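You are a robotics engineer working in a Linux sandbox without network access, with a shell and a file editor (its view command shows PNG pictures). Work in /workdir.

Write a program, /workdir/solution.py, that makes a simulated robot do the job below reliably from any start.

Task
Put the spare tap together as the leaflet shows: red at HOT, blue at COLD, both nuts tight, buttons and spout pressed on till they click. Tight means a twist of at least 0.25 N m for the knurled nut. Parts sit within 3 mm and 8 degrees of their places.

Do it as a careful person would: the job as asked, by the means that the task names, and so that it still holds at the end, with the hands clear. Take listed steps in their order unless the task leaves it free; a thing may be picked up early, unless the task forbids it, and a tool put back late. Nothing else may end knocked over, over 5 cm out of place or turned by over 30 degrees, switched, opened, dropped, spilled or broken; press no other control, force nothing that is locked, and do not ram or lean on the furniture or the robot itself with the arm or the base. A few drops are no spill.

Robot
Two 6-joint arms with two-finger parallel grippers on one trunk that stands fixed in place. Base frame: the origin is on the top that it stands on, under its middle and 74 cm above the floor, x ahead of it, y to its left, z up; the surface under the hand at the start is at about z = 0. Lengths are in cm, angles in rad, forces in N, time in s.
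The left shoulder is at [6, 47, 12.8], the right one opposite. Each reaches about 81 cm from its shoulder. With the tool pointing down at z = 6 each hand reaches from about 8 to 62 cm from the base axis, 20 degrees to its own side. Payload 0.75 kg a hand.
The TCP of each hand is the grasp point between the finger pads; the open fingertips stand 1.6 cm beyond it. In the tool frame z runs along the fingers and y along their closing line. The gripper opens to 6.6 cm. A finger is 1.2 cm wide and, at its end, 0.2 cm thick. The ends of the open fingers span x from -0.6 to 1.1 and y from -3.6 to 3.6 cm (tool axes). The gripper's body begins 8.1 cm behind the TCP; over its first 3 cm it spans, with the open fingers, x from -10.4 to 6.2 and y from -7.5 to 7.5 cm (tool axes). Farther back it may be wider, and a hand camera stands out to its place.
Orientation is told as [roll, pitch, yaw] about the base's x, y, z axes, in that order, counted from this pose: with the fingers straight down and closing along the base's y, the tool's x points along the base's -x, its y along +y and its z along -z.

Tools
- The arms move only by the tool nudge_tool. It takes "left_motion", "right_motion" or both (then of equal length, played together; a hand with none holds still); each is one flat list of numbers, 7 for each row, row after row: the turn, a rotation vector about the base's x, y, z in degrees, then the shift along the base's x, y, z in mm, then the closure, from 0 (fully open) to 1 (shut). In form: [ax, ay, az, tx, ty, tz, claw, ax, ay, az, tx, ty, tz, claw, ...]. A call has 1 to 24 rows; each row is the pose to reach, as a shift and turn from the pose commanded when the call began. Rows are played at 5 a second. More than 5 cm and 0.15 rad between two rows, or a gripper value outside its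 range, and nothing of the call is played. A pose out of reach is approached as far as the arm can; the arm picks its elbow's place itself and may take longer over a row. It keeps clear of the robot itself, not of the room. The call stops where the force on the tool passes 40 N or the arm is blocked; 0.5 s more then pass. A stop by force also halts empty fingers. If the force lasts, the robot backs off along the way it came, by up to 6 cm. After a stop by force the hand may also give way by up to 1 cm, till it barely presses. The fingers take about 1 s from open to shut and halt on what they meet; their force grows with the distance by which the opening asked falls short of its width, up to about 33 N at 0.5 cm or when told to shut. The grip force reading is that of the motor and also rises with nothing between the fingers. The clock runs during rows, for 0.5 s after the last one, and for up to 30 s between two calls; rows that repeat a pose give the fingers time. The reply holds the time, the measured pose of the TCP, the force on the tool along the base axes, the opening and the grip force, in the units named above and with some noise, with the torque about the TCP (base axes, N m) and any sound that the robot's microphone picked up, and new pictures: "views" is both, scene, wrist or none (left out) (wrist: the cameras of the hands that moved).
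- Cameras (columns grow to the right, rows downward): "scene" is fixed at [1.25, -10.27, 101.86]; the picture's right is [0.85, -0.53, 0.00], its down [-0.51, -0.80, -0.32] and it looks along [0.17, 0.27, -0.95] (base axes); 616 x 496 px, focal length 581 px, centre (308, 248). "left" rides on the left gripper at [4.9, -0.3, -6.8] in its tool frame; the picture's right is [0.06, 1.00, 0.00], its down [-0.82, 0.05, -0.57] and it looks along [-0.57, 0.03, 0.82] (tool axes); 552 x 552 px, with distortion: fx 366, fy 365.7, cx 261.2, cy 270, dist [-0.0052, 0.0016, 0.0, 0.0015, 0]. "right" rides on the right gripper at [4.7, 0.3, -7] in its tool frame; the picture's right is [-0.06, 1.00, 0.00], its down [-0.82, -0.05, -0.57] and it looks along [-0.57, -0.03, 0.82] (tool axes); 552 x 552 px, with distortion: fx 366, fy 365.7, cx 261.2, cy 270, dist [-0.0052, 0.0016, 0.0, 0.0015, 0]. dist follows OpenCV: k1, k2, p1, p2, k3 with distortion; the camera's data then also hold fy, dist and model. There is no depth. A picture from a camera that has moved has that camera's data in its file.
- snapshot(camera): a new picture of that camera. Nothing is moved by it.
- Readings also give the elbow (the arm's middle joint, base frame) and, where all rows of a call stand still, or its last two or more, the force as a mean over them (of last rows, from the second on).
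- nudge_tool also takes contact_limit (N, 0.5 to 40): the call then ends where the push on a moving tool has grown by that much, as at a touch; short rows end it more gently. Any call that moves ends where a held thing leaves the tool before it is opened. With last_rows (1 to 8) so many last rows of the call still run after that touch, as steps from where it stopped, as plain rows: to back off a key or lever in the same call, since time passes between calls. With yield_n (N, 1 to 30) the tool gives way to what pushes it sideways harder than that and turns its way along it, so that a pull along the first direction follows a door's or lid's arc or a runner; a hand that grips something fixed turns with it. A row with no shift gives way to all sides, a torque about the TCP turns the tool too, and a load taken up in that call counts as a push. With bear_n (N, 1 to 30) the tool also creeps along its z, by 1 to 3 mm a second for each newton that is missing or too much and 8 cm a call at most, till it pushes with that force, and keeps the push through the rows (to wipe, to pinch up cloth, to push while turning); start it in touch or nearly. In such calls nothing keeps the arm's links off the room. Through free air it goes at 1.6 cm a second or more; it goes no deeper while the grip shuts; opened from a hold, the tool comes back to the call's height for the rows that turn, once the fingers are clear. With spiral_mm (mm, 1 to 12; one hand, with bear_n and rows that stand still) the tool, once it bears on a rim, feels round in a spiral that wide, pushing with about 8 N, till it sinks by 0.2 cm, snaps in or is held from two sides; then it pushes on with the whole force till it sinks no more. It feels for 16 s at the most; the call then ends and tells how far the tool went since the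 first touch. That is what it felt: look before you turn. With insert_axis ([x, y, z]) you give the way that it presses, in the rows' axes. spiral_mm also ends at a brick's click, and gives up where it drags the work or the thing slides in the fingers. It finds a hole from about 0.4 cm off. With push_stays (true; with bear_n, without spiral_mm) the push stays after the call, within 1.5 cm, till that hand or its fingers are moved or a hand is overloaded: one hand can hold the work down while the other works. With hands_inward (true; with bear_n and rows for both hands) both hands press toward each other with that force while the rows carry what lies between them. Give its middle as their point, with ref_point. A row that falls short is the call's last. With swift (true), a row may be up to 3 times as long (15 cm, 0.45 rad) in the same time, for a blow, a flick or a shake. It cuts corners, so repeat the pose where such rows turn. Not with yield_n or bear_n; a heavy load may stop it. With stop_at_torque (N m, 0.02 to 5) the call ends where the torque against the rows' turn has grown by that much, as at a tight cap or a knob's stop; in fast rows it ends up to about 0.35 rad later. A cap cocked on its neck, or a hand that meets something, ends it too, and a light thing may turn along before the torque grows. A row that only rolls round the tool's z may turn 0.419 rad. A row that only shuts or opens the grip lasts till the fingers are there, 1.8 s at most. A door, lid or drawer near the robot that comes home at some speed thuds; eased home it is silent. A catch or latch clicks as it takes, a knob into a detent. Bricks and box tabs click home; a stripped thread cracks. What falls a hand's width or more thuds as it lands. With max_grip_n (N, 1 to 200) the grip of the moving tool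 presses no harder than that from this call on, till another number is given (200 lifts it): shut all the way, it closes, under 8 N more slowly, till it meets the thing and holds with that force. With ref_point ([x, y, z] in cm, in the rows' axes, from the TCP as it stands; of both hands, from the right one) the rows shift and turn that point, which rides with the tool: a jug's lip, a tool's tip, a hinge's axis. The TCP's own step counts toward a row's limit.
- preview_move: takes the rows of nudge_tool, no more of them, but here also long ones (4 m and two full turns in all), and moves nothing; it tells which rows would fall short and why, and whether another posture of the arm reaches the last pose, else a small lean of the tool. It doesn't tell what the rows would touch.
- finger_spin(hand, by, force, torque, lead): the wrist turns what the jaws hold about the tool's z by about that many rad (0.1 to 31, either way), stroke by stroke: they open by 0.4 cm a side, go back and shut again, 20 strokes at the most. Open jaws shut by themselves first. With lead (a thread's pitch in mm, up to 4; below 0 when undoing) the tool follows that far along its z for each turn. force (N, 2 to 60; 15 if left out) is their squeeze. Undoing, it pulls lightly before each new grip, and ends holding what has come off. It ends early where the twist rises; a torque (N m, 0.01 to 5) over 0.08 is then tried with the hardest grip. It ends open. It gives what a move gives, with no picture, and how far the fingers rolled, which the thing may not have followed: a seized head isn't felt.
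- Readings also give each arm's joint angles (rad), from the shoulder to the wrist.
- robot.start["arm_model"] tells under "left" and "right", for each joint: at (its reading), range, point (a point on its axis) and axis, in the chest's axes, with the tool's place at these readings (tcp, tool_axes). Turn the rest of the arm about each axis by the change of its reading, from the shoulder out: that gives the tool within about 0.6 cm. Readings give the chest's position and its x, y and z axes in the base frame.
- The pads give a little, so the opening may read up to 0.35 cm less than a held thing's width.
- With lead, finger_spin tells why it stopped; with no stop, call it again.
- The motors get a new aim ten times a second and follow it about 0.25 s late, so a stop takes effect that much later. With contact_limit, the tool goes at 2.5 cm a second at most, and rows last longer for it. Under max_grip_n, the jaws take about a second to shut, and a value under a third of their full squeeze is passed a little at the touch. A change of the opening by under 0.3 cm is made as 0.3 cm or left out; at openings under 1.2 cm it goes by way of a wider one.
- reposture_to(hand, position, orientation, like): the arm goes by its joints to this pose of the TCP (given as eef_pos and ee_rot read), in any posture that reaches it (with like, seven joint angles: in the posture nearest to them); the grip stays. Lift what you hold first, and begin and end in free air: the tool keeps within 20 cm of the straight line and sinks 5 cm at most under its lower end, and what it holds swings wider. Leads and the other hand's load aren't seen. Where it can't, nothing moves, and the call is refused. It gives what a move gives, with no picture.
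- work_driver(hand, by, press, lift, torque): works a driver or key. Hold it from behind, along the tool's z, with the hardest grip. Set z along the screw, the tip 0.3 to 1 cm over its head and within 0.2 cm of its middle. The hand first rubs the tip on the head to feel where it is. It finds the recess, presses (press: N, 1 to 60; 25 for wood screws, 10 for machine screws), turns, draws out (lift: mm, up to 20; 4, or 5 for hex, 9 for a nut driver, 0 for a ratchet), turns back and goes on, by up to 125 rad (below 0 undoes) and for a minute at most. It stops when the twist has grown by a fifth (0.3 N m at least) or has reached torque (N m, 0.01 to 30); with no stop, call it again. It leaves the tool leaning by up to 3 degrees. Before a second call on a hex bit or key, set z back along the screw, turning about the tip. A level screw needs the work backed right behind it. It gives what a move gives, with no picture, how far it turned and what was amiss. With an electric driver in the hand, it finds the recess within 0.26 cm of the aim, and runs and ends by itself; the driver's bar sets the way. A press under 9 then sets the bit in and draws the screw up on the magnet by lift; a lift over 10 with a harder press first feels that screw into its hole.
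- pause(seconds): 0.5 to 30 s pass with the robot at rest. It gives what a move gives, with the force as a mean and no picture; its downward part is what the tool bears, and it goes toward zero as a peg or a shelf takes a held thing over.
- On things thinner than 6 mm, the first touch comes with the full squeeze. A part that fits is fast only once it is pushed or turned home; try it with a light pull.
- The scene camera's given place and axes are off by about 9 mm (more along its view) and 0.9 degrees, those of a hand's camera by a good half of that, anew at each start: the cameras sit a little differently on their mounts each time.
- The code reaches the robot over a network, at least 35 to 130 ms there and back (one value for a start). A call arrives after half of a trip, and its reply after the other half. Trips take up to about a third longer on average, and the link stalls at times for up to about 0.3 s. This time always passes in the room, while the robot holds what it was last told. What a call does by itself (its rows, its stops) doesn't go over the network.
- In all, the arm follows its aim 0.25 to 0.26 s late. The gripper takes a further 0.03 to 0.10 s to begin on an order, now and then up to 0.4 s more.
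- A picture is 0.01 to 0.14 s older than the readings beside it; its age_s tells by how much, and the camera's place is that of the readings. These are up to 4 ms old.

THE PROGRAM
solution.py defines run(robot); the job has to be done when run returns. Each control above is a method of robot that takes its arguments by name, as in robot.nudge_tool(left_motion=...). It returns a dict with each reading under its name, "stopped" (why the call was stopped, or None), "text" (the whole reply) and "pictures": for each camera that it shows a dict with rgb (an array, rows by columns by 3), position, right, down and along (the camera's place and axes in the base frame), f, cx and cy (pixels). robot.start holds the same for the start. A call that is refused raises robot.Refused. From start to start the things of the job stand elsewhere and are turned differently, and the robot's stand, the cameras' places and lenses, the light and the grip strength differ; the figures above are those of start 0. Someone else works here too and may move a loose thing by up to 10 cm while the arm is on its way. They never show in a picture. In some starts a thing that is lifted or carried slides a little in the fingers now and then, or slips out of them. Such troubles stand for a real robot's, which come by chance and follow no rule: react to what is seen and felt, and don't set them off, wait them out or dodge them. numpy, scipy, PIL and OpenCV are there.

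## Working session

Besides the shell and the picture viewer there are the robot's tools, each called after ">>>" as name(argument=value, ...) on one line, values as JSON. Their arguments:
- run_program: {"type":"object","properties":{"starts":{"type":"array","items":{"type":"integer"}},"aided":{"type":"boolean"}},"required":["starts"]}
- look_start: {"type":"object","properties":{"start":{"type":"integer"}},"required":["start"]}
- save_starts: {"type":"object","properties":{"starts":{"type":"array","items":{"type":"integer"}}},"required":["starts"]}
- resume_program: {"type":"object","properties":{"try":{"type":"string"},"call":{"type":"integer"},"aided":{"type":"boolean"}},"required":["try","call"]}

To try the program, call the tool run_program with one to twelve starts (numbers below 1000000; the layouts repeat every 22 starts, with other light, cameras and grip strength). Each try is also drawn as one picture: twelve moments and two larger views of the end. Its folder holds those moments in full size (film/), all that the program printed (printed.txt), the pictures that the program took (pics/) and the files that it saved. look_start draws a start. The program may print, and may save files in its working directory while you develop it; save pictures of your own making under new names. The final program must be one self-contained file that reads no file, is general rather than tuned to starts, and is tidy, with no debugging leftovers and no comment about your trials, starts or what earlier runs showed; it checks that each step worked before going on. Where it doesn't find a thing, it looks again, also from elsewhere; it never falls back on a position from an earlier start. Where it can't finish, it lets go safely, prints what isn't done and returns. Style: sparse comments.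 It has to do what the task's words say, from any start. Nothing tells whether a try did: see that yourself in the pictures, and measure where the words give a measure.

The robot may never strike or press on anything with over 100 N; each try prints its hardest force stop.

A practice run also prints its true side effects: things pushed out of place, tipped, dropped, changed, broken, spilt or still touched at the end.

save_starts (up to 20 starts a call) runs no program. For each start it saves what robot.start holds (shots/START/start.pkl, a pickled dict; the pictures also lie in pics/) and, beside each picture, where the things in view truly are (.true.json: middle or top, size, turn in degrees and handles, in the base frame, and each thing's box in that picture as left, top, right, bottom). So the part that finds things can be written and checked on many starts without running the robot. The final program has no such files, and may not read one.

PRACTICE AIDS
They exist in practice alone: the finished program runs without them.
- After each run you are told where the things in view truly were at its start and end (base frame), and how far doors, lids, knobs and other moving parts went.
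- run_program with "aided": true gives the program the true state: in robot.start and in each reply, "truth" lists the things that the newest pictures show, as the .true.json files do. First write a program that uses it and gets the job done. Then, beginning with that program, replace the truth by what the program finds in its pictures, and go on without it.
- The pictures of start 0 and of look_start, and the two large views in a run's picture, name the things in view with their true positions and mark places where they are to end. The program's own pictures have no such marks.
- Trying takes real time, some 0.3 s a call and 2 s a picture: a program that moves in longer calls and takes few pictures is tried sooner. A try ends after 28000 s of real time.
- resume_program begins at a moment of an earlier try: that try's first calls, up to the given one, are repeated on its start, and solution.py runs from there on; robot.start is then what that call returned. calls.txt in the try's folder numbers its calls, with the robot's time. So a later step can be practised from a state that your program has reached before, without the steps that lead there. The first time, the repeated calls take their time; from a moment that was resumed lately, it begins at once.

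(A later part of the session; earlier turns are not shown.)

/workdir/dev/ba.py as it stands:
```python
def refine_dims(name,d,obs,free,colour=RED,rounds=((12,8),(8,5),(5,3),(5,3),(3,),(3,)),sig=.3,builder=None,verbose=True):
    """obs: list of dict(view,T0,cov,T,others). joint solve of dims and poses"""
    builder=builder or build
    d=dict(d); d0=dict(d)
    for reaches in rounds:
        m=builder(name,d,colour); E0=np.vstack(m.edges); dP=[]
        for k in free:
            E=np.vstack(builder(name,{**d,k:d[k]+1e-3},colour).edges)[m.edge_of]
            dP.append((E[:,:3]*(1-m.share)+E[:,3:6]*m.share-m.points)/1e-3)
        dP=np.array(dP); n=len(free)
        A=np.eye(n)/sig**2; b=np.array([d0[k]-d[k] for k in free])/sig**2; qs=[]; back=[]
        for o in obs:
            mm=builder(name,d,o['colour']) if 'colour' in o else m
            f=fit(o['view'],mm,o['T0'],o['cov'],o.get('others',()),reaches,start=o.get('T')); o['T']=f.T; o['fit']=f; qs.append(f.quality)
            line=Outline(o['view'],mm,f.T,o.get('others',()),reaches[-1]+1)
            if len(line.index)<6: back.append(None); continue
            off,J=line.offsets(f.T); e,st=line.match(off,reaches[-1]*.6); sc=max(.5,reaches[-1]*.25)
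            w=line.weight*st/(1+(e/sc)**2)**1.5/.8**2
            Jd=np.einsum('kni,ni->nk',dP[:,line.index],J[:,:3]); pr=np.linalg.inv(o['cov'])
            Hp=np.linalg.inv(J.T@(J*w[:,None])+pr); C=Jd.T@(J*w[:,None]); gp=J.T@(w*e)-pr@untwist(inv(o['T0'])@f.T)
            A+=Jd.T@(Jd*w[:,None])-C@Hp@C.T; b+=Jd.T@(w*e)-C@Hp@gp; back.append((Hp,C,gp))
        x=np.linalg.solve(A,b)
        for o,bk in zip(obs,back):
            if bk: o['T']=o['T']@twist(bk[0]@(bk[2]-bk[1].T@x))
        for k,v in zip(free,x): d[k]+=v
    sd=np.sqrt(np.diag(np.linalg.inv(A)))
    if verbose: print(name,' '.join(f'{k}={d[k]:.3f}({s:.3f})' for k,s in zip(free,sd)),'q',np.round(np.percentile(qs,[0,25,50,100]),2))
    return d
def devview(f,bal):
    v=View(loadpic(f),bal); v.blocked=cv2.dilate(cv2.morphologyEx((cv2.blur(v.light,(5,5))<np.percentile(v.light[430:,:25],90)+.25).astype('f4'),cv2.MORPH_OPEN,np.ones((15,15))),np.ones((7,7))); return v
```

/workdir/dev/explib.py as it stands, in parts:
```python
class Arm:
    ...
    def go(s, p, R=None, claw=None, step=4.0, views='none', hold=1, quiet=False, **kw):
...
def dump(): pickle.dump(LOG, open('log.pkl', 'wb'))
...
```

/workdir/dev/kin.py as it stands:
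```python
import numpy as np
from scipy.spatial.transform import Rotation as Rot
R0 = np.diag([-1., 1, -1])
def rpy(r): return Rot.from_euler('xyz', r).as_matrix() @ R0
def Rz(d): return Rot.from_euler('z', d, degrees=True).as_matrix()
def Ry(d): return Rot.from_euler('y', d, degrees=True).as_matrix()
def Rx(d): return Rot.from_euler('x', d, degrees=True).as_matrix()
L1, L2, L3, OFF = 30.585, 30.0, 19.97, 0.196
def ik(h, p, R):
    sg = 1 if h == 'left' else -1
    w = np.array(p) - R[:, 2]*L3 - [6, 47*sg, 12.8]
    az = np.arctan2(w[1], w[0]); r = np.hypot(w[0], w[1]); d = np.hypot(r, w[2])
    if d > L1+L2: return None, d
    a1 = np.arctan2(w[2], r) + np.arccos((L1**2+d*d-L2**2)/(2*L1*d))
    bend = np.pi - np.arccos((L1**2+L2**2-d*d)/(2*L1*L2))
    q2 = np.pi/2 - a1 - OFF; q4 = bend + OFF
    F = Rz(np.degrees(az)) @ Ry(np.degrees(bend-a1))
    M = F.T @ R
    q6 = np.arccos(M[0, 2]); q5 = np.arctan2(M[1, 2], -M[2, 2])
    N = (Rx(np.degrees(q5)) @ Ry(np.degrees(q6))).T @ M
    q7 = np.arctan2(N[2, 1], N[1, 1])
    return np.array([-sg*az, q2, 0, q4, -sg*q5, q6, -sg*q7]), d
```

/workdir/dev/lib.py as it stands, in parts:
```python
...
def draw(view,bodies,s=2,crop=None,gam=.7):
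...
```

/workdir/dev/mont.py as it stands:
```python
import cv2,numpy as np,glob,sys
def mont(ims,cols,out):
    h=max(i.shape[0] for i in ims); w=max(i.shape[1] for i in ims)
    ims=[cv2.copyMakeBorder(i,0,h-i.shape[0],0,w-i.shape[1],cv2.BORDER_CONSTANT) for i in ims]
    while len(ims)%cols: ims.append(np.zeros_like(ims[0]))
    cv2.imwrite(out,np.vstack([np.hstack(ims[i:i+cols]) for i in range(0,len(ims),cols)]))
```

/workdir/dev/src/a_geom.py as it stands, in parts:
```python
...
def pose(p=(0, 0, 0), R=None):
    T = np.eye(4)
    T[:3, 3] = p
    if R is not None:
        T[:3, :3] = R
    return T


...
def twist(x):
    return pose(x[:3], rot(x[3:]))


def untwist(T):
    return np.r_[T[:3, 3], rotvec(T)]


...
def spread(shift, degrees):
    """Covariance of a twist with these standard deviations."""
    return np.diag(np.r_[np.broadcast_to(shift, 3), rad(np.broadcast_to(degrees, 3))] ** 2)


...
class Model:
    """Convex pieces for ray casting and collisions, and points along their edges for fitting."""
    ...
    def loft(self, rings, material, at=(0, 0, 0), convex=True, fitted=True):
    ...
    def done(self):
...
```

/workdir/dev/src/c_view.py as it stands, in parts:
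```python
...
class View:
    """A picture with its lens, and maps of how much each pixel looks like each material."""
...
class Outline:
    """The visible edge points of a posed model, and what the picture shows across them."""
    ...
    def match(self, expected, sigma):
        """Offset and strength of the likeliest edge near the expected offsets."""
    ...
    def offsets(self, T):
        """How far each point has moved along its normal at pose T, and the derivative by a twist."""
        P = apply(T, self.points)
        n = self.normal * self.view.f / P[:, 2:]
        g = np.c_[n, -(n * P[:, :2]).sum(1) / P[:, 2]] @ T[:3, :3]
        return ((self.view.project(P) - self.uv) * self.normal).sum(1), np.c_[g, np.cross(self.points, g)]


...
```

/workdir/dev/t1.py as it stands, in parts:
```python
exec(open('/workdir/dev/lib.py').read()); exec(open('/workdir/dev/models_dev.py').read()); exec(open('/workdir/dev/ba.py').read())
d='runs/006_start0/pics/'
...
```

View /workdir/pics/m1.png

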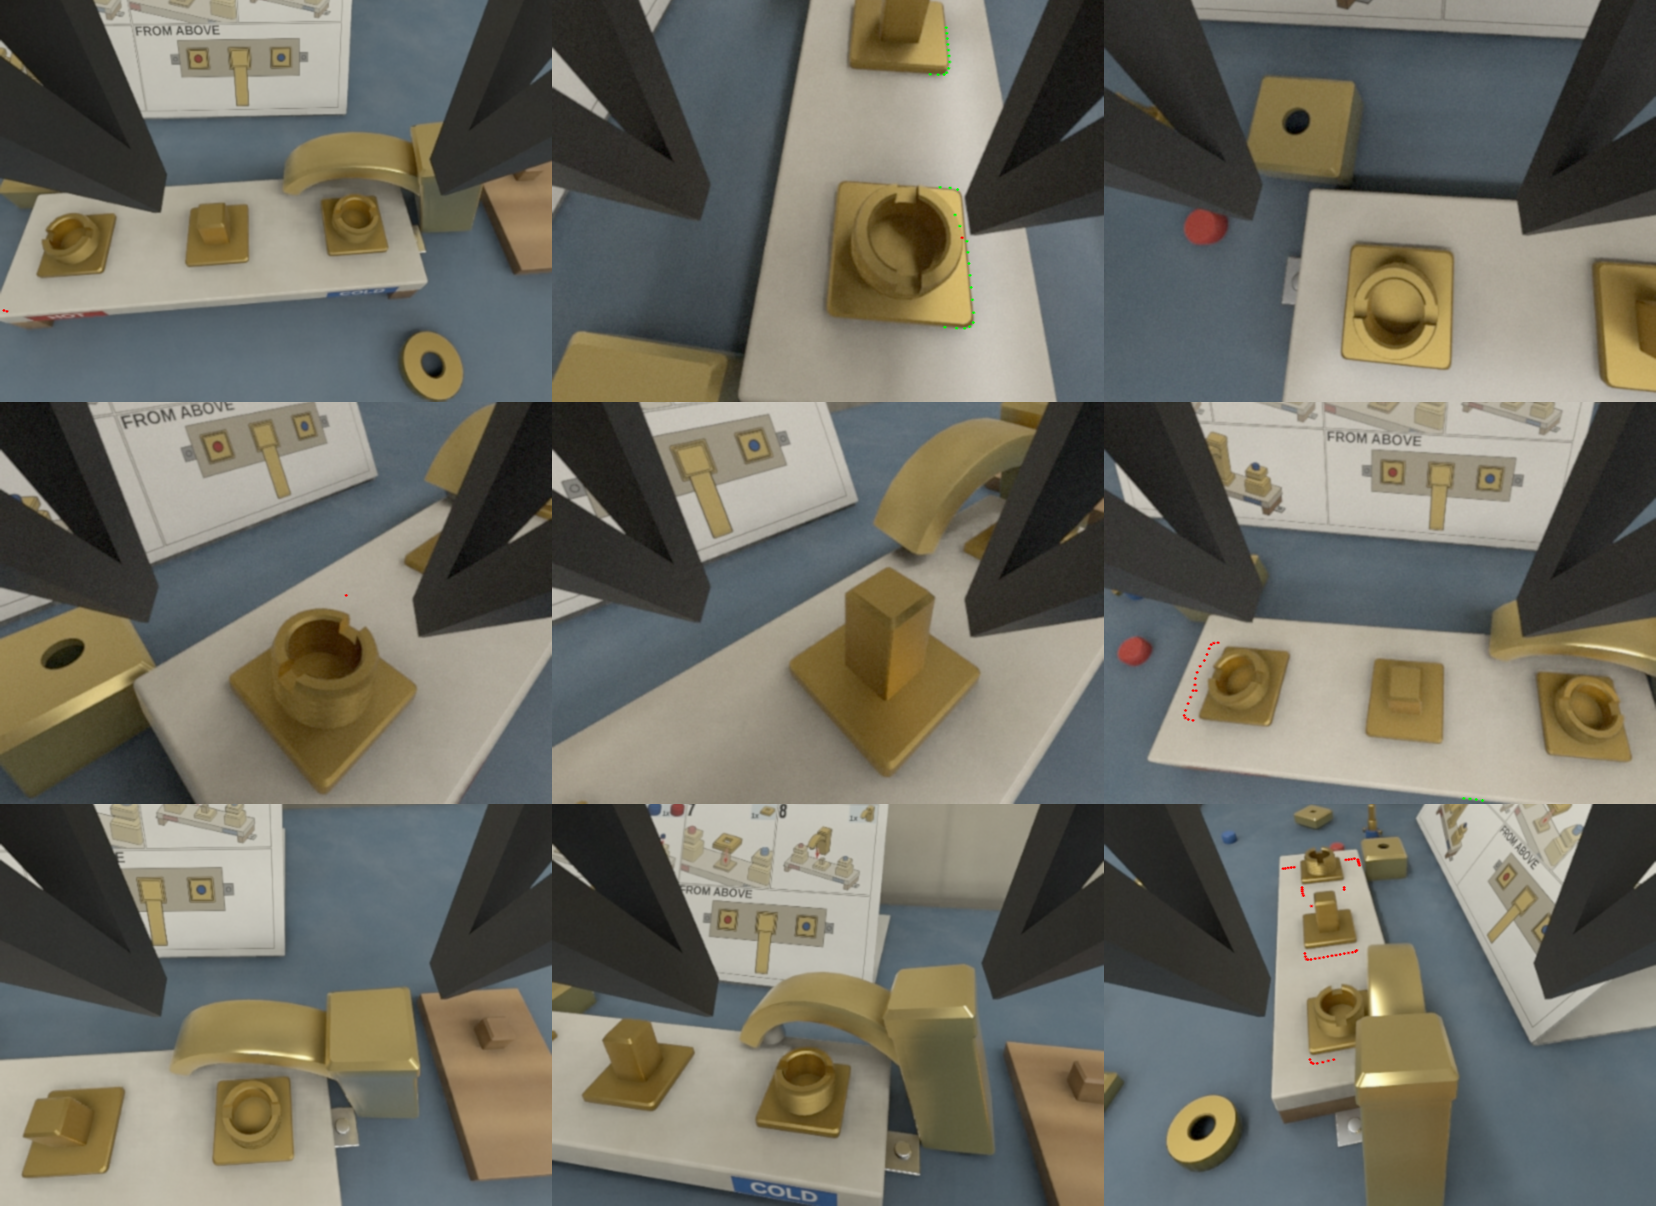

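```bash
cd /workdir; python3 - <<'EOF'
s=open('dev/ba.py').read()
s=s.replace("""        m=builder(name,d,colour); E0=np.vstack(m.edges); dP=[]
        for k in free:
            E=np.vstack(builder(name,{**d,k:d[k]+1e-3},colour).edges)[m.edge_of]
            dP.append((E[:,:3]*(1-m.share)+E[:,3:6]*m.share-m.points)/1e-3)
        dP=np.array(dP); n=len(free)
""","""        cache={}
        def get(var):
            if var not in cache:
                m=builder(name,d,var); dP=[]
                for k in free:
                    E=np.vstack(builder(name,{**d,k:d[k]+1e-3},var).edges)[m.edge_of]
                    dP.append((E[:,:3]*(1-m.share)+E[:,3:6]*m.share-m.points)/1e-3)
                cache[var]=m,np.array(dP)
            return cache[var]
        n=len(free)
""").replace("mm=builder(name,d,o['colour']) if 'colour' in o else m","mm,dP=get(o.get('var',colour))")
s=s[:s.index('def devview')]
open('dev/ba.py','w').write(s)
EOF
cat > dev/t2.py <<'EOF'
exec(open('/workdir/dev/lib.py').read()); exec(open('/workdir/dev/ba.py').read())
DOWN=np.diag([-1.,1,-1])
def tool(o,h): return pose(o[h+'_eef_pos'],Rotation.from_euler('xyz',o[h+'_ee_rot']).as_matrix()@DOWN)
def bf(name,d,gap):
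    g=type('d',(),d); m=Model(.15)
    for s in (1,-1):
        def sec(z,x0,x1,y0,y1,y2): return [[x1,s*(gap/2+y1),z],[x0,s*(gap/2+y2),z],[x0,s*(gap/2+y0),z],[x1,s*(gap/2+y0),z]]
        m.loft([sec(-2.5,g.c,g.d,g.e,g.f,g.f),sec(1.6,g.a,g.b,g.t0,g.t1,g.t1)],DARK)
    m.done()
    m.n1[m.points[:,2]<-2.2]=0
    return m
D=dict(a=-.5,b=.5,c=-2.,d=1.8,e=.15,f=1.5,t0=0,t1=.15)
obs=[]
for i in range(0,40,2):
    o=pickle.load(open(f'shots/{i}/start.pkl','rb'))
    for h in('left','right'):
        v=View(o['pictures'][h],(0,0)); obs.append(dict(view=v,T0=inv(v.told)@tool(o,h),cov=spread(.3,.4),var=6.6))
for r in glob.glob('runs/007*/log.pkl'):
    for h,p,R,o in pickle.load(open(r,'rb')):
        if h=='left' and o['pictures']:
            v=View(o['pictures'][h],(0,0)); obs.append(dict(view=v,T0=inv(v.told)@tool(o,h),cov=spread(.3,.4),var=round(o['left_finger_gap'],1)))
D=refine_dims('f',D,obs,'a b c d e f t0 t1'.split(),builder=bf,sig=.5,rounds=((40,25,12),(25,12),(12,8),(12,8),(8,5),(5,3),(3,),(3,)))
e=np.array([untwist(inv(o['T0'])@o['T']) for o in obs])*[1,1,1,57,57,57]
print(e[:40].mean(0),e[:40].std(0)); print(e[40:].round(2))
mont([draw(o['view'],[(bf('f',D,o['var']),o['T'])],1,gam=.5)[:400] for o in obs[:3]+obs[40:43]],3,'pics/m1.png')
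EOF
python3 dev/t2.py
```

```text
f a=-0.109(0.039) b=0.874(0.039) c=-1.596(0.040) d=1.712(0.040) e=0.352(0.004) f=1.842(0.033) t0=-0.066(0.004) t1=0.088(0.008) q [0.28 0.94 0.96 0.99]
[-0.079  0.032 -0.018  0.041 -0.023 -0.005] [0.397 0.29  0.514 0.298 0.242 0.293]
[[-0.37 -0.29  0.85 -0.41  0.44 -0.32]
 [-0.33 -0.3   0.77 -0.33  0.48 -0.2 ]
 [-0.24 -0.29  0.55 -0.34  0.47  0.01]
 [ 0.23 -0.29 -0.46 -0.4   0.41  0.25]
 [ 0.11 -0.32 -0.21 -0.38  0.22  0.04]
 [-0.21  0.3   0.54  0.43 -0.25  0.27]
 [-0.18  0.3   0.46  0.41 -0.23  0.29]
 [-0.07  0.25  0.25  0.26 -0.41  0.27]
 [ 0.16  0.2  -0.27  0.17 -0.4  -0.09]
 [ 0.17  0.23 -0.34  0.15 -0.41 -0.23]
 [ 0.4   0.36 -0.19  0.25  0.12  0.23]
 [ 0.42  0.36 -0.26  0.09  0.07  0.26]
 [ 0.49  0.33 -0.44  0.18 -0.    0.38]
 [ 0.48  0.31 -0.37 -0.   -0.03 -0.18]
 [ 0.56  0.32 -0.56  0.13 -0.16  0.17]
 [ 0.33 -0.14  0.09  0.33  0.27  0.14]
 [ 0.36 -0.16  0.03  0.34  0.28  0.1 ]
 [ 0.45 -0.15 -0.19  0.42  0.22  0.14]
 [ 0.49 -0.18 -0.32  0.32  0.19 -0.26]
 [ 0.3  -0.2   0.11  0.2  -0.05  0.12]]
```

View /workdir/pics/m1.png

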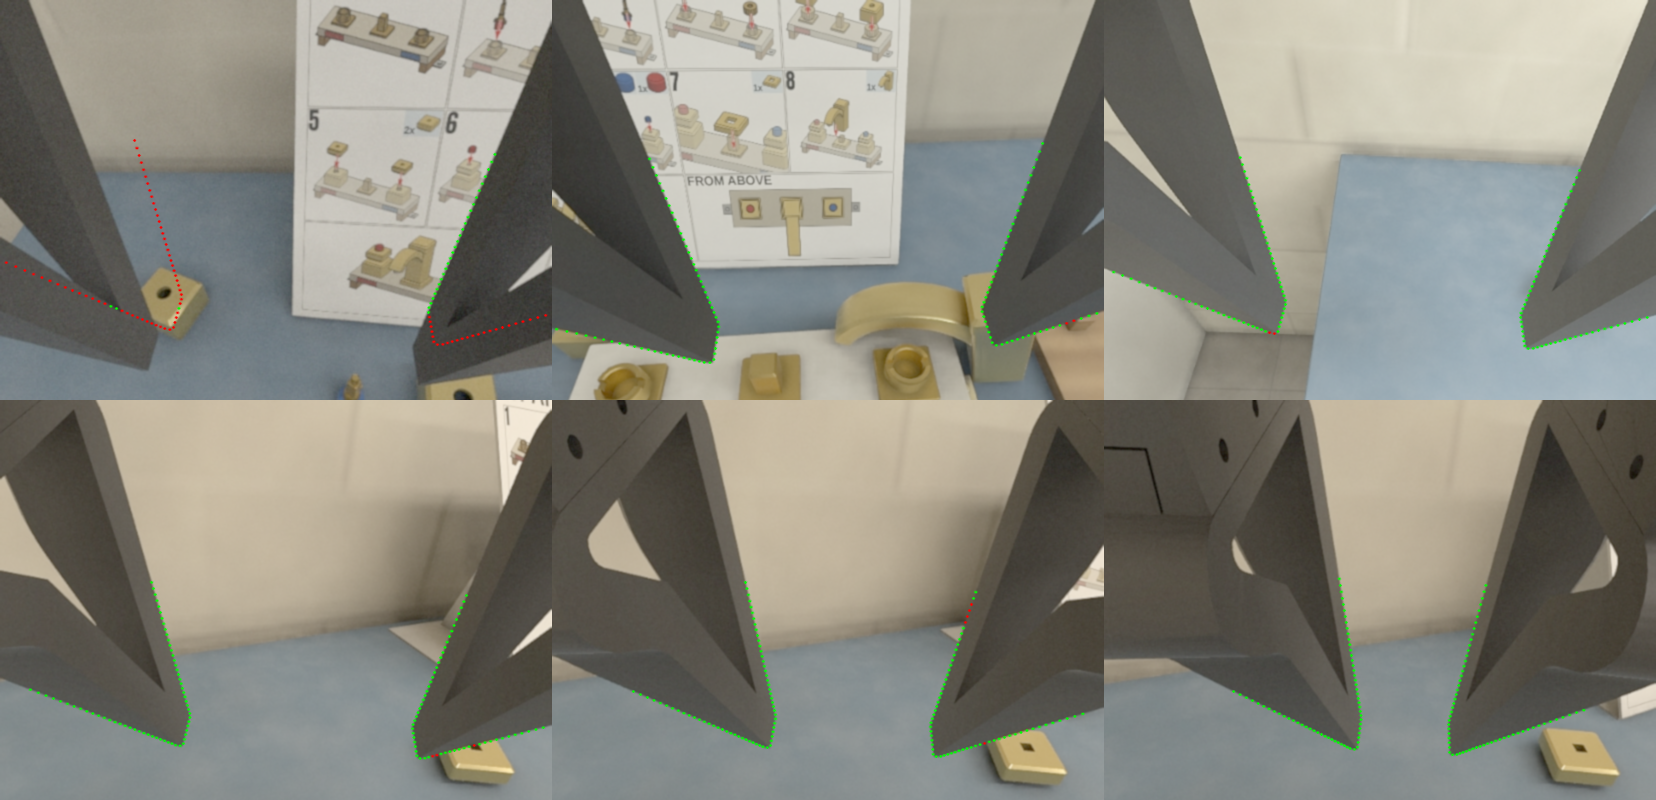

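```bash
cd /workdir; cat >> dev/ba.py <<'EOF'
def refine_shared(name,d,groups,free,builder,rounds=(8,5,5,3,3,3),sig=.3):
    """groups: list of dict(cov, X, obs=[dict(view,T0,var,others)]); pose = T0 @ X"""
    d=dict(d); d0=dict(d); n=len(free)
    for reach in rounds:
        cache={}
        def get(var):
            if var not in cache:
                m=builder(name,d,var); dP=[]
                for k in free:
                    E=np.vstack(builder(name,{**d,k:d[k]+1e-3},var).edges)[m.edge_of]
                    dP.append((E[:,:3]*(1-m.share)+E[:,3:6]*m.share-m.points)/1e-3)
                cache[var]=m,np.array(dP)
            return cache[var]
        N=n+6*len(groups); A=np.zeros((N,N)); b=np.zeros(N); A[:n,:n]=np.eye(n)/sig**2; b[:n]=np.array([d0[k]-d[k] for k in free])/sig**2; es=[]
        for gi,g in enumerate(groups):
            sl=np.arange(n+6*gi,n+6*gi+6); pr=np.linalg.inv(g['cov']); A[np.ix_(sl,sl)]+=pr; b[sl]-=pr@untwist(g['X']); ix=np.r_[np.arange(n),sl]
            for o in g['obs']:
                m,dP=get(o['var']); T=o['T']=o['T0']@g['X']; line=Outline(o['view'],m,T,o.get('others',()),reach)
                if len(line.index)<6: continue
                off,J=line.offsets(T); e,st=line.match(off,reach*.6); sc=max(.5,reach*.25); es+=list(e[st>.5])
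                w=line.weight*st/(1+(e/sc)**2)**1.5/.8**2
                J=np.c_[np.einsum('kni,ni->nk',dP[:,line.index],J[:,:3]),J]; A[np.ix_(ix,ix)]+=J.T@(J*w[:,None]); b[ix]+=J.T@(w*e)
        x=np.linalg.solve(A,b)
        for k,v in zip(free,x): d[k]+=v
        for gi,g in enumerate(groups): g['X']=g['X']@twist(x[n+6*gi:n+6*gi+6])
    sd=np.sqrt(np.diag(np.linalg.inv(A)))
    print(name,' '.join(f'{k}={d[k]:.3f}({s:.3f})' for k,s in zip(free,sd)),'err',np.percentile(np.abs(es),[50,90]))
    return d
EOF
python3 - <<'EOF'
s=open('/workdir/dev/t2.py').read()
s=s[:s.index('D=dict')]+'''
D=dict(a=-.109,b=.874,c=-1.596,d=1.712,e=.352,f=1.842,t0=-.066,t1=.088)
G=[]; m=bf('f',D,6.6)
def init(v,T0):
    return max((fit(v,m,T0,spread(.35,.35),reaches=(25,12,5,3),start=T0@pose((x,y,z))) for x in(-.5,0,.5) for y in(-.4,0,.4) for z in (0,)),key=lambda f:f.quality)
for i in range(0,40):
    o=pickle.load(open(f'shots/{i}/start.pkl','rb'))
    for h in('left','right'):
        v=View(o['pictures'][h],(0,0)); T0=inv(v.told)@tool(o,h); f=init(v,T0)
        if f.quality<.85: print(i,h,f.quality)
        else: G.append(dict(cov=spread(.35,.35),X=inv(T0)@f.T,obs=[dict(view=v,T0=T0,var=6.6)]))
for r in glob.glob('runs/007*/log.pkl'):
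    ob=[]
    for h,p,R,o in pickle.load(open(r,'rb')):
        if h=='left' and o['pictures']:
            v=View(o['pictures'][h],(0,0))
            if not ob: T0=inv(v.told)@tool(o,h); f=init(v,T0)
            ob.append(dict(view=v,T0=T0,var=round(o['left_finger_gap'],2)))
    G.append(dict(cov=spread(.35,.35),X=inv(T0)@f.T,obs=ob[:4]))
D=refine_shared('f',D,G,'a b c d e f t0 t1'.split(),bf,rounds=(8,8,5,5,5,3,3,3,3))
e=np.array([untwist(g['X']) for g in G])*[1,1,1,57,57,57]
print(e.mean(0),e.std(0),np.abs(e).max(0))
'''
open('/workdir/dev/t2.py','w').write(s)
EOF
python3 dev/t2.py
```

```text
7 right 0.27626765663125974
f a=-0.132(0.037) b=0.869(0.037) c=-1.615(0.038) d=1.680(0.038) e=0.408(0.004) f=1.979(0.017) t0=-0.006(0.002) t1=0.159(0.006) err [0.074 0.223]
[-0.001  0.03   0.094  0.036  0.005  0.014] [0.425 0.303 0.518 0.293 0.284 0.275] [1.21  0.682 1.324 0.664 0.885 0.621]
```

```bash
cd /workdir; cat dev/kin.py dev/explib.py > solution.py; cat >> solution.py <<'EOF'
def run(robot):
    L, R = Arm(robot,'left'), Arm(robot,'right')
    R.go([25,-40,25],R0,quiet=True); L.go([25,40,25],R0,quiet=True)
    truth = robot.snapshot(camera='scene')['truth']
    truth = truth['things'] if isinstance(truth,dict) else truth
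    pickle.dump(truth,open('truth.pkl','wb'))
    rng = np.random.default_rng(int(robot.start['left_eef_pos'][0]*100))
    st=[t for t in truth if t['name']=='cartridge stand'][0]['centre']
    deck=np.array([st[0]+12.5,st[1]-7,4])
    def shot(A,sg,t,dist,yr=70,zmin=13):
        for k in range(200):
            az=np.degrees(np.arctan2(t[1]-47*sg,t[0]-6))
            yaw=az*rng.uniform(0,1)+rng.uniform(-yr,yr); pitch=rng.choice([0,0,rng.uniform(-10,35)]); d=rng.uniform(*dist)
            Rm = Rz(az)@Ry(-pitch)@Rz(yaw-az) @ R0
            a=np.radians(34.8-rng.uniform(8,22)); c=t-Rm@np.array([-np.sin(a),0,np.cos(a)])*d; p=c-Rm@np.array([4.8,0,-6.9])
            q,dd=ik(A.h,p,Rm)
            if q is None or dd>59.5 or dd<27 or q[5]>2.1 or q[5]<.5 or p[2]<zmin or p[0]>deck[0]+10+(20 if abs(p[1]-deck[1])>38 else 0) or np.hypot(p[0],p[1])<19: continue
            A.go(p,Rm,views='wrist',hold=3,quiet=True); return
    for A,sg in ((L,1),(R,-1)):
        for k in range(14):
            shot(A,sg,deck+[0,sg*rng.uniform(0,10),0],(14,30))
        for t in truth:
            c=np.array(t['centre'])
            if t['name'] in('leaflet',) or (c[1]-deck[1])*sg<0: continue
            big=t['name'] in('tap spout','spout stand')
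            for k in range(6 if t['name']=='tap spout' else 3 if 'cartridge' in t['name'] else 2): shot(A,sg,c,(20,26) if big else (15,19),80,12 if big else 10)
        A.go([25,40*sg,25],R0,quiet=True)
    dump()
EOF
```

```text
(no output)
```

>>> run_program(starts=[4,10,17,18], aided=true)

```text
start 4: the program ran to its end; ended at 191 s after 66 calls; force stops 0; side effects: none; picture: runs/008_start4/film.png
truly, at the start (base frame, cm): red cartridge middle [27.6, 3.3, 3.2], turned -70.0 degrees; valve cover middle [42.4, -3.1, 1.7], turned -90.0 degrees; square handle middle [29.7, 29.6, 1.1], turned 101.0 degrees; blue cartridge middle [19.6, -7.1, 3.2], turned -122.0 degrees; valve cover middle [42.3, 21.4, 1.7], turned -168.0 degrees; square handle middle [8.2, 24.4, 1.1], turned 29.0 degrees; spout flange middle [11.7, -17.9, 0.7], turned 169.0 degrees; knurled nut middle [11.3, -3.3, 0.8], turned 15.0 degrees; red button middle [16.1, 21.2, 0.6], turned -54.0 degrees; knurled nut middle [20.5, -13.3, 0.8], turned -173.0 degrees; blue button middle [21.6, 17.3, 0.6], turned 47.0 degrees; tap spout middle [29.1, -29.0, 2.1], turned 59.0 degrees; cartridge stand middle [21.5, 7.0, 0.7], turned -90.0 degrees; spout stand middle [37.7, -27.0, 1.7], turned -90.0 degrees; leaflet middle [60.0, -0.5, 13.3], turned -94.0 degrees
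truly, at the end (base frame, cm): red cartridge middle [27.6, 3.3, 3.2], turned -70.0 degrees; valve cover middle [42.4, -3.1, 1.7], turned -90.0 degrees; square handle middle [29.7, 29.6, 1.1], turned 101.0 degrees; blue cartridge middle [19.6, -7.1, 3.2], turned -122.0 degrees; valve cover middle [42.3, 21.4, 1.7], turned -168.0 degrees; square handle middle [8.2, 24.4, 1.1], turned 29.0 degrees; spout flange middle [11.7, -17.9, 0.7], turned 169.0 degrees; knurled nut middle [11.3, -3.3, 0.8], turned 15.0 degrees; red button middle [16.1, 21.2, 0.6], turned -54.0 degrees; knurled nut middle [20.5, -13.3, 0.8], turned -173.0 degrees; blue button middle [21.6, 17.3, 0.6], turned 47.0 degrees; tap spout middle [29.1, -29.0, 2.1], turned 59.0 degrees; spout stand middle [37.7, -27.0, 1.7], turned -90.0 degrees; cartridge stand middle [21.5, 7.0, 0.7], turned -90.0 degrees

start 10: the program crashed; ended at 4 s after 3 calls; force stops 0; side effects: none; picture: runs/008_start10/film.png
truly, at the start (base frame, cm): red cartridge middle [42.1, 1.2, 3.2], turned 91.0 degrees; valve cover middle [26.4, 35.2, 1.7], turned -92.0 degrees; square handle middle [36.1, 12.8, 1.1], turned 78.0 degrees; blue cartridge middle [19.4, 21.5, 3.2], turned -143.0 degrees; valve cover middle [42.3, 25.3, 1.7], turned 11.0 degrees; square handle middle [0.0, 9.8, 1.1], turned -40.0 degrees; spout flange middle [38.8, -24.8, 0.7], turned -78.0 degrees; knurled nut middle [19.5, -12.3, 0.8], turned 78.0 degrees; red button middle [22.9, 15.6, 0.6], turned -41.0 degrees; knurled nut middle [19.5, -19.1, 0.8], turned 129.0 degrees; blue button middle [27.9, 16.8, 0.6], turned 70.0 degrees; tap spout middle [28.3, -42.2, 2.1], turned 102.0 degrees; leaflet middle [55.7, -0.7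, 13.3], turned -90.0 degrees; cartridge stand middle [16.5, 2.0, 0.7], turned -90.0 degrees; spout stand middle [28.9, -33.8, 1.7], turned -95.0 degrees
truly, at the end (base frame, cm): red cartridge middle [42.1, 1.2, 3.2], turned 91.0 degrees; valve cover middle [26.4, 35.2, 1.7], turned -92.0 degrees; square handle middle [36.1, 12.8, 1.1], turned 78.0 degrees; blue cartridge middle [19.4, 21.5, 3.2], turned -143.0 degrees; valve cover middle [42.3, 25.3, 1.7], turned 11.0 degrees; square handle middle [0.0, 9.8, 1.1], turned -40.0 degrees; spout flange middle [38.8, -24.8, 0.7], turned -78.0 degrees; knurled nut middle [19.5, -12.3, 0.8], turned 78.0 degrees; red button middle [22.9, 15.6, 0.6], turned -41.0 degrees; knurled nut middle [19.5, -19.1, 0.8], turned 129.0 degrees; blue button middle [27.9, 16.8, 0.6], turned 70.0 degrees; tap spout middle [28.3, -42.2, 2.1], turned 102.0 degrees; spout stand middle [28.9, -33.8, 1.7], turned -95.0 degrees
Traceback (most recent call last):
  File "solution.py", line 63, in run
    st=[t for t in truth if t['name']=='cartridge stand'][0]['centre']
       ~~~~~~~~~~~~~~~~~~~~~~~~~~~~~~~~~~~~~~~~~~~~~~~~~~^^^
IndexError: list index out of range

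start 17: the program crashed; ended at 5 s after 3 calls; force stops 0; side effects: none; picture: runs/008_start17/film.png
truly, at the start (base frame, cm): red cartridge middle [28.2, -1.5, 3.2], turned 127.0 degrees; valve cover middle [29.8, 33.1, 1.7], turned -30.0 degrees; square handle middle [49.5, 21.6, 1.1], turned 62.0 degrees; blue cartridge middle [42.9, 2.6, 3.2], turned 29.0 degrees; valve cover middle [30.7, 21.8, 1.7], turned -94.0 degrees; square handle middle [12.4, 10.9, 1.1], turned 69.0 degrees; spout flange middle [11.8, -20.7, 0.7], turned 40.0 degrees; knurled nut middle [24.2, -7.4, 0.8], turned 15.0 degrees; red button middle [26.0, 11.0, 0.6], turned 105.0 degrees; knurled nut middle [21.9, -21.8, 0.8], turned -147.0 degrees; blue button middle [20.3, 29.9, 0.6], turned -113.0 degrees; tap spout middle [23.6, -34.7, 2.1], turned 15.0 degrees; cartridge stand middle [21.5, 2.0, 0.7], turned -90.0 degrees; spout stand middle [33.8, -35.4, 1.7], turned -93.0 degrees; leaflet middle [61.5, -8.6, 13.3], turned -90.0 degrees
truly, at the end (base frame, cm): red cartridge middle [28.2, -1.5, 3.2], turned 127.0 degrees; valve cover middle [29.8, 33.1, 1.7], turned -30.0 degrees; square handle middle [49.5, 21.6, 1.1], turned 62.0 degrees; blue cartridge middle [42.9, 2.6, 3.2], turned 29.0 degrees; valve cover middle [30.7, 21.8, 1.7], turned -94.0 degrees; square handle middle [12.4, 10.9, 1.1], turned 69.0 degrees; spout flange middle [11.8, -20.7, 0.7], turned 40.0 degrees; knurled nut middle [24.2, -7.4, 0.8], turned 15.0 degrees; red button middle [26.0, 11.0, 0.6], turned 105.0 degrees; knurled nut middle [21.9, -21.8, 0.8], turned -147.0 degrees; blue button middle [20.3, 29.9, 0.6], turned -113.0 degrees; tap spout middle [23.6, -34.7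, 2.1], turned 15.0 degrees; spout stand middle [33.8, -35.4, 1.7], turned -93.0 degrees
Traceback (most recent call last):
  File "solution.py", line 63, in run
    st=[t for t in truth if t['name']=='cartridge stand'][0]['centre']
       ~~~~~~~~~~~~~~~~~~~~~~~~~~~~~~~~~~~~~~~~~~~~~~~~~~^^^
IndexError: list index out of range

start 18: the program crashed; ended at 4 s after 3 calls; force stops 0; side effects: none; picture: runs/008_start18/film.png
truly, at the start (base frame, cm): red cartridge middle [44.2, 1.0, 3.2], turned -78.0 degrees; valve cover middle [36.0, 28.2, 1.7], turned -125.0 degrees; square handle middle [34.3, 18.8, 1.1], turned 54.0 degrees; blue cartridge middle [43.5, -14.3, 3.2], turned 120.0 degrees; valve cover middle [44.1, -7.1, 1.7], turned -111.0 degrees; square handle middle [3.4, 12.8, 1.1], turned 11.0 degrees; spout flange middle [8.7, -3.1, 0.7], turned 180.0 degrees; knurled nut middle [25.7, -13.4, 0.8], turned 67.0 degrees; red button middle [27.5, 9.9, 0.6], turned -73.0 degrees; knurled nut middle [16.8, -11.8, 0.8], turned 154.0 degrees; blue button middle [23.3, 18.4, 0.6], turned 179.0 degrees; tap spout middle [43.2, -40.2, 2.1], turned 101.0 degrees; cartridge stand middle [21.5, 2.0, 0.7], turned -90.0 degrees; leaflet middle [59.5, 6.2, 13.3], turned -91.0 degrees; spout stand middle [45.8, -33.4, 1.7], turned -108.0 degrees
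truly, at the end (base frame, cm): red cartridge middle [44.2, 1.0, 3.2], turned -78.0 degrees; valve cover middle [36.0, 28.2, 1.7], turned -125.0 degrees; square handle middle [34.3, 18.8, 1.1], turned 54.0 degrees; blue cartridge middle [43.5, -14.3, 3.2], turned 120.0 degrees; valve cover middle [44.1, -7.1, 1.7], turned -111.0 degrees; square handle middle [3.4, 12.8, 1.1], turned 11.0 degrees; spout flange middle [8.7, -3.1, 0.7], turned 180.0 degrees; knurled nut middle [25.7, -13.4, 0.8], turned 67.0 degrees; red button middle [27.5, 9.9, 0.6], turned -73.0 degrees; knurled nut middle [16.8, -11.8, 0.8], turned 154.0 degrees; blue button middle [23.3, 18.4, 0.6], turned 179.0 degrees; tap spout middle [43.2, -40.2, 2.1], turned 101.0 degrees; spout stand middle [45.8, -33.4, 1.7], turned -108.0 degrees
Traceback (most recent call last):
  File "solution.py", line 63, in run
    st=[t for t in truth if t['name']=='cartridge stand'][0]['centre']
       ~~~~~~~~~~~~~~~~~~~~~~~~~~~~~~~~~~~~~~~~~~~~~~~~~~^^^
IndexError: list index out of range
```

```bash
cd /workdir; python3 - <<'EOF'
import json,pickle
LAY={}
for i in range(40):
    seen=LAY.setdefault(i%22,[])
    for c in ['scene','left','right']:
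        for t in json.load(open(f'shots/{i}/pics/000_{c}.true.json'))['things']:
            if not any(s['name']==t['name'] and abs(s['centre'][0]-t['centre'][0])+abs(s['centre'][1]-t['centre'][1])<1 for s in seen): seen.append({k:t[k] for k in('name','centre','yaw','tilt')})
print({k:len(v) for k,v in LAY.items() if len(v)!=15})
json.dump(LAY,open('dev/layouts.json','w'))
s=open('solution.py').read()
s=s.replace("""    pickle.dump(truth""","""    import json
    truth = max(json.load(open('/workdir/dev/layouts.json')).values(), key=lambda l: sum(a['centre']==b['centre'] for a in l for b in truth))
    pickle.dump(truth""")
open('solution.py','w').write(s)
EOF
```

```text
{2: 14, 20: 14, 21: 13}
```

>>> run_program(starts=[10,17,18], aided=true)

```text
start 10: the program ran to its end; ended at 169 s after 64 calls; force stops 0; side effects: none; picture: runs/009_start10/film.png
truly, at the start (base frame, cm): red cartridge middle [42.1, 1.2, 3.2], turned 91.0 degrees; valve cover middle [26.4, 35.2, 1.7], turned -92.0 degrees; square handle middle [36.1, 12.8, 1.1], turned 78.0 degrees; blue cartridge middle [19.4, 21.5, 3.2], turned -143.0 degrees; valve cover middle [42.3, 25.3, 1.7], turned 11.0 degrees; square handle middle [0.0, 9.8, 1.1], turned -40.0 degrees; spout flange middle [38.8, -24.8, 0.7], turned -78.0 degrees; knurled nut middle [19.5, -12.3, 0.8], turned 78.0 degrees; red button middle [22.9, 15.6, 0.6], turned -41.0 degrees; knurled nut middle [19.5, -19.1, 0.8], turned 129.0 degrees; blue button middle [27.9, 16.8, 0.6], turned 70.0 degrees; tap spout middle [28.3, -42.2, 2.1], turned 102.0 degrees; leaflet middle [55.7, -0.7, 13.3], turned -90.0 degrees; cartridge stand middle [16.5, 2.0, 0.7], turned -90.0 degrees; spout stand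 middle [28.9, -33.8, 1.7], turned -95.0 degrees
truly, at the end (base frame, cm): red cartridge middle [42.1, 1.2, 3.2], turned 91.0 degrees; valve cover middle [26.4, 35.2, 1.7], turned -92.0 degrees; square handle middle [36.1, 12.8, 1.1], turned 78.0 degrees; blue cartridge middle [19.4, 21.5, 3.2], turned -143.0 degrees; valve cover middle [42.3, 25.3, 1.7], turned 11.0 degrees; square handle middle [0.0, 9.8, 1.1], turned -40.0 degrees; spout flange middle [38.8, -24.8, 0.7], turned -78.0 degrees; knurled nut middle [19.5, -12.3, 0.8], turned 78.0 degrees; red button middle [22.9, 15.6, 0.6], turned -41.0 degrees; knurled nut middle [19.5, -19.1, 0.8], turned 129.0 degrees; blue button middle [27.9, 16.8, 0.6], turned 70.0 degrees; tap spout middle [28.3, -42.2, 2.1], turned 102.0 degrees; spout stand middle [28.9, -33.8, 1.7], turned -95.0 degrees

start 17: the program ran to its end; ended at 164 s after 66 calls; force stops 0; side effects: none; picture: runs/009_start17/film.png
truly, at the start (base frame, cm): red cartridge middle [28.2, -1.5, 3.2], turned 127.0 degrees; valve cover middle [29.8, 33.1, 1.7], turned -30.0 degrees; square handle middle [49.5, 21.6, 1.1], turned 62.0 degrees; blue cartridge middle [42.9, 2.6, 3.2], turned 29.0 degrees; valve cover middle [30.7, 21.8, 1.7], turned -94.0 degrees; square handle middle [12.4, 10.9, 1.1], turned 69.0 degrees; spout flange middle [11.8, -20.7, 0.7], turned 40.0 degrees; knurled nut middle [24.2, -7.4, 0.8], turned 15.0 degrees; red button middle [26.0, 11.0, 0.6], turned 105.0 degrees; knurled nut middle [21.9, -21.8, 0.8], turned -147.0 degrees; blue button middle [20.3, 29.9, 0.6], turned -113.0 degrees; tap spout middle [23.6, -34.7, 2.1], turned 15.0 degrees; cartridge stand middle [21.5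, 2.0, 0.7], turned -90.0 degrees; spout stand middle [33.8, -35.4, 1.7], turned -93.0 degrees; leaflet middle [61.5, -8.6, 13.3], turned -90.0 degrees
truly, at the end (base frame, cm): red cartridge middle [28.2, -1.5, 3.2], turned 127.0 degrees; valve cover middle [29.8, 33.1, 1.7], turned -30.0 degrees; square handle middle [49.5, 21.6, 1.1], turned 62.0 degrees; blue cartridge middle [42.9, 2.6, 3.2], turned 29.0 degrees; valve cover middle [30.7, 21.8, 1.7], turned -94.0 degrees; square handle middle [12.4, 10.9, 1.1], turned 69.0 degrees; spout flange middle [11.8, -20.7, 0.7], turned 40.0 degrees; knurled nut middle [24.2, -7.4, 0.8], turned 15.0 degrees; red button middle [26.0, 11.0, 0.6], turned 105.0 degrees; knurled nut middle [21.9, -21.8, 0.8], turned -147.0 degrees; blue button middle [20.3, 29.9, 0.6], turned -113.0 degrees; tap spout middle [23.6, -34.7, 2.1], turned 15.0 degrees; spout stand middle [33.8, -35.4, 1.7], turned -93.0 degrees

start 18: the program ran to its end; ended at 168 s after 64 calls; force stops 0; side effects: none; picture: runs/009_start18/film.png
truly, at the start (base frame, cm): red cartridge middle [44.2, 1.0, 3.2], turned -78.0 degrees; valve cover middle [36.0, 28.2, 1.7], turned -125.0 degrees; square handle middle [34.3, 18.8, 1.1], turned 54.0 degrees; blue cartridge middle [43.5, -14.3, 3.2], turned 120.0 degrees; valve cover middle [44.1, -7.1, 1.7], turned -111.0 degrees; square handle middle [3.4, 12.8, 1.1], turned 11.0 degrees; spout flange middle [8.7, -3.1, 0.7], turned 180.0 degrees; knurled nut middle [25.7, -13.4, 0.8], turned 67.0 degrees; red button middle [27.5, 9.9, 0.6], turned -73.0 degrees; knurled nut middle [16.8, -11.8, 0.8], turned 154.0 degrees; blue button middle [23.3, 18.4, 0.6], turned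 179.0 degrees; tap spout middle [43.2, -40.2, 2.1], turned 101.0 degrees; cartridge stand middle [21.5, 2.0, 0.7], turned -90.0 degrees; leaflet middle [59.5, 6.2, 13.3], turned -91.0 degrees; spout stand middle [45.8, -33.4, 1.7], turned -108.0 degrees
truly, at the end (base frame, cm): red cartridge middle [44.2, 1.0, 3.2], turned -78.0 degrees; valve cover middle [36.0, 28.2, 1.7], turned -125.0 degrees; square handle middle [34.3, 18.8, 1.1], turned 54.0 degrees; blue cartridge middle [43.5, -14.3, 3.2], turned 120.0 degrees; valve cover middle [44.1, -7.1, 1.7], turned -111.0 degrees; square handle middle [3.4, 12.8, 1.1], turned 11.0 degrees; spout flange middle [8.7, -3.1, 0.7], turned 180.0 degrees; knurled nut middle [25.7, -13.4, 0.8], turned 67.0 degrees; red button middle [27.5, 9.9, 0.6], turned -73.0 degrees; knurled nut middle [16.8, -11.8, 0.8], turned 154.0 degrees; blue button middle [23.3, 18.4, 0.6], turned 179.0 degrees; tap spout middle [43.2, -40.2, 2.1], turned 101.0 degrees; spout stand middle [45.8, -33.4, 1.7], turned -108.0 degrees
```

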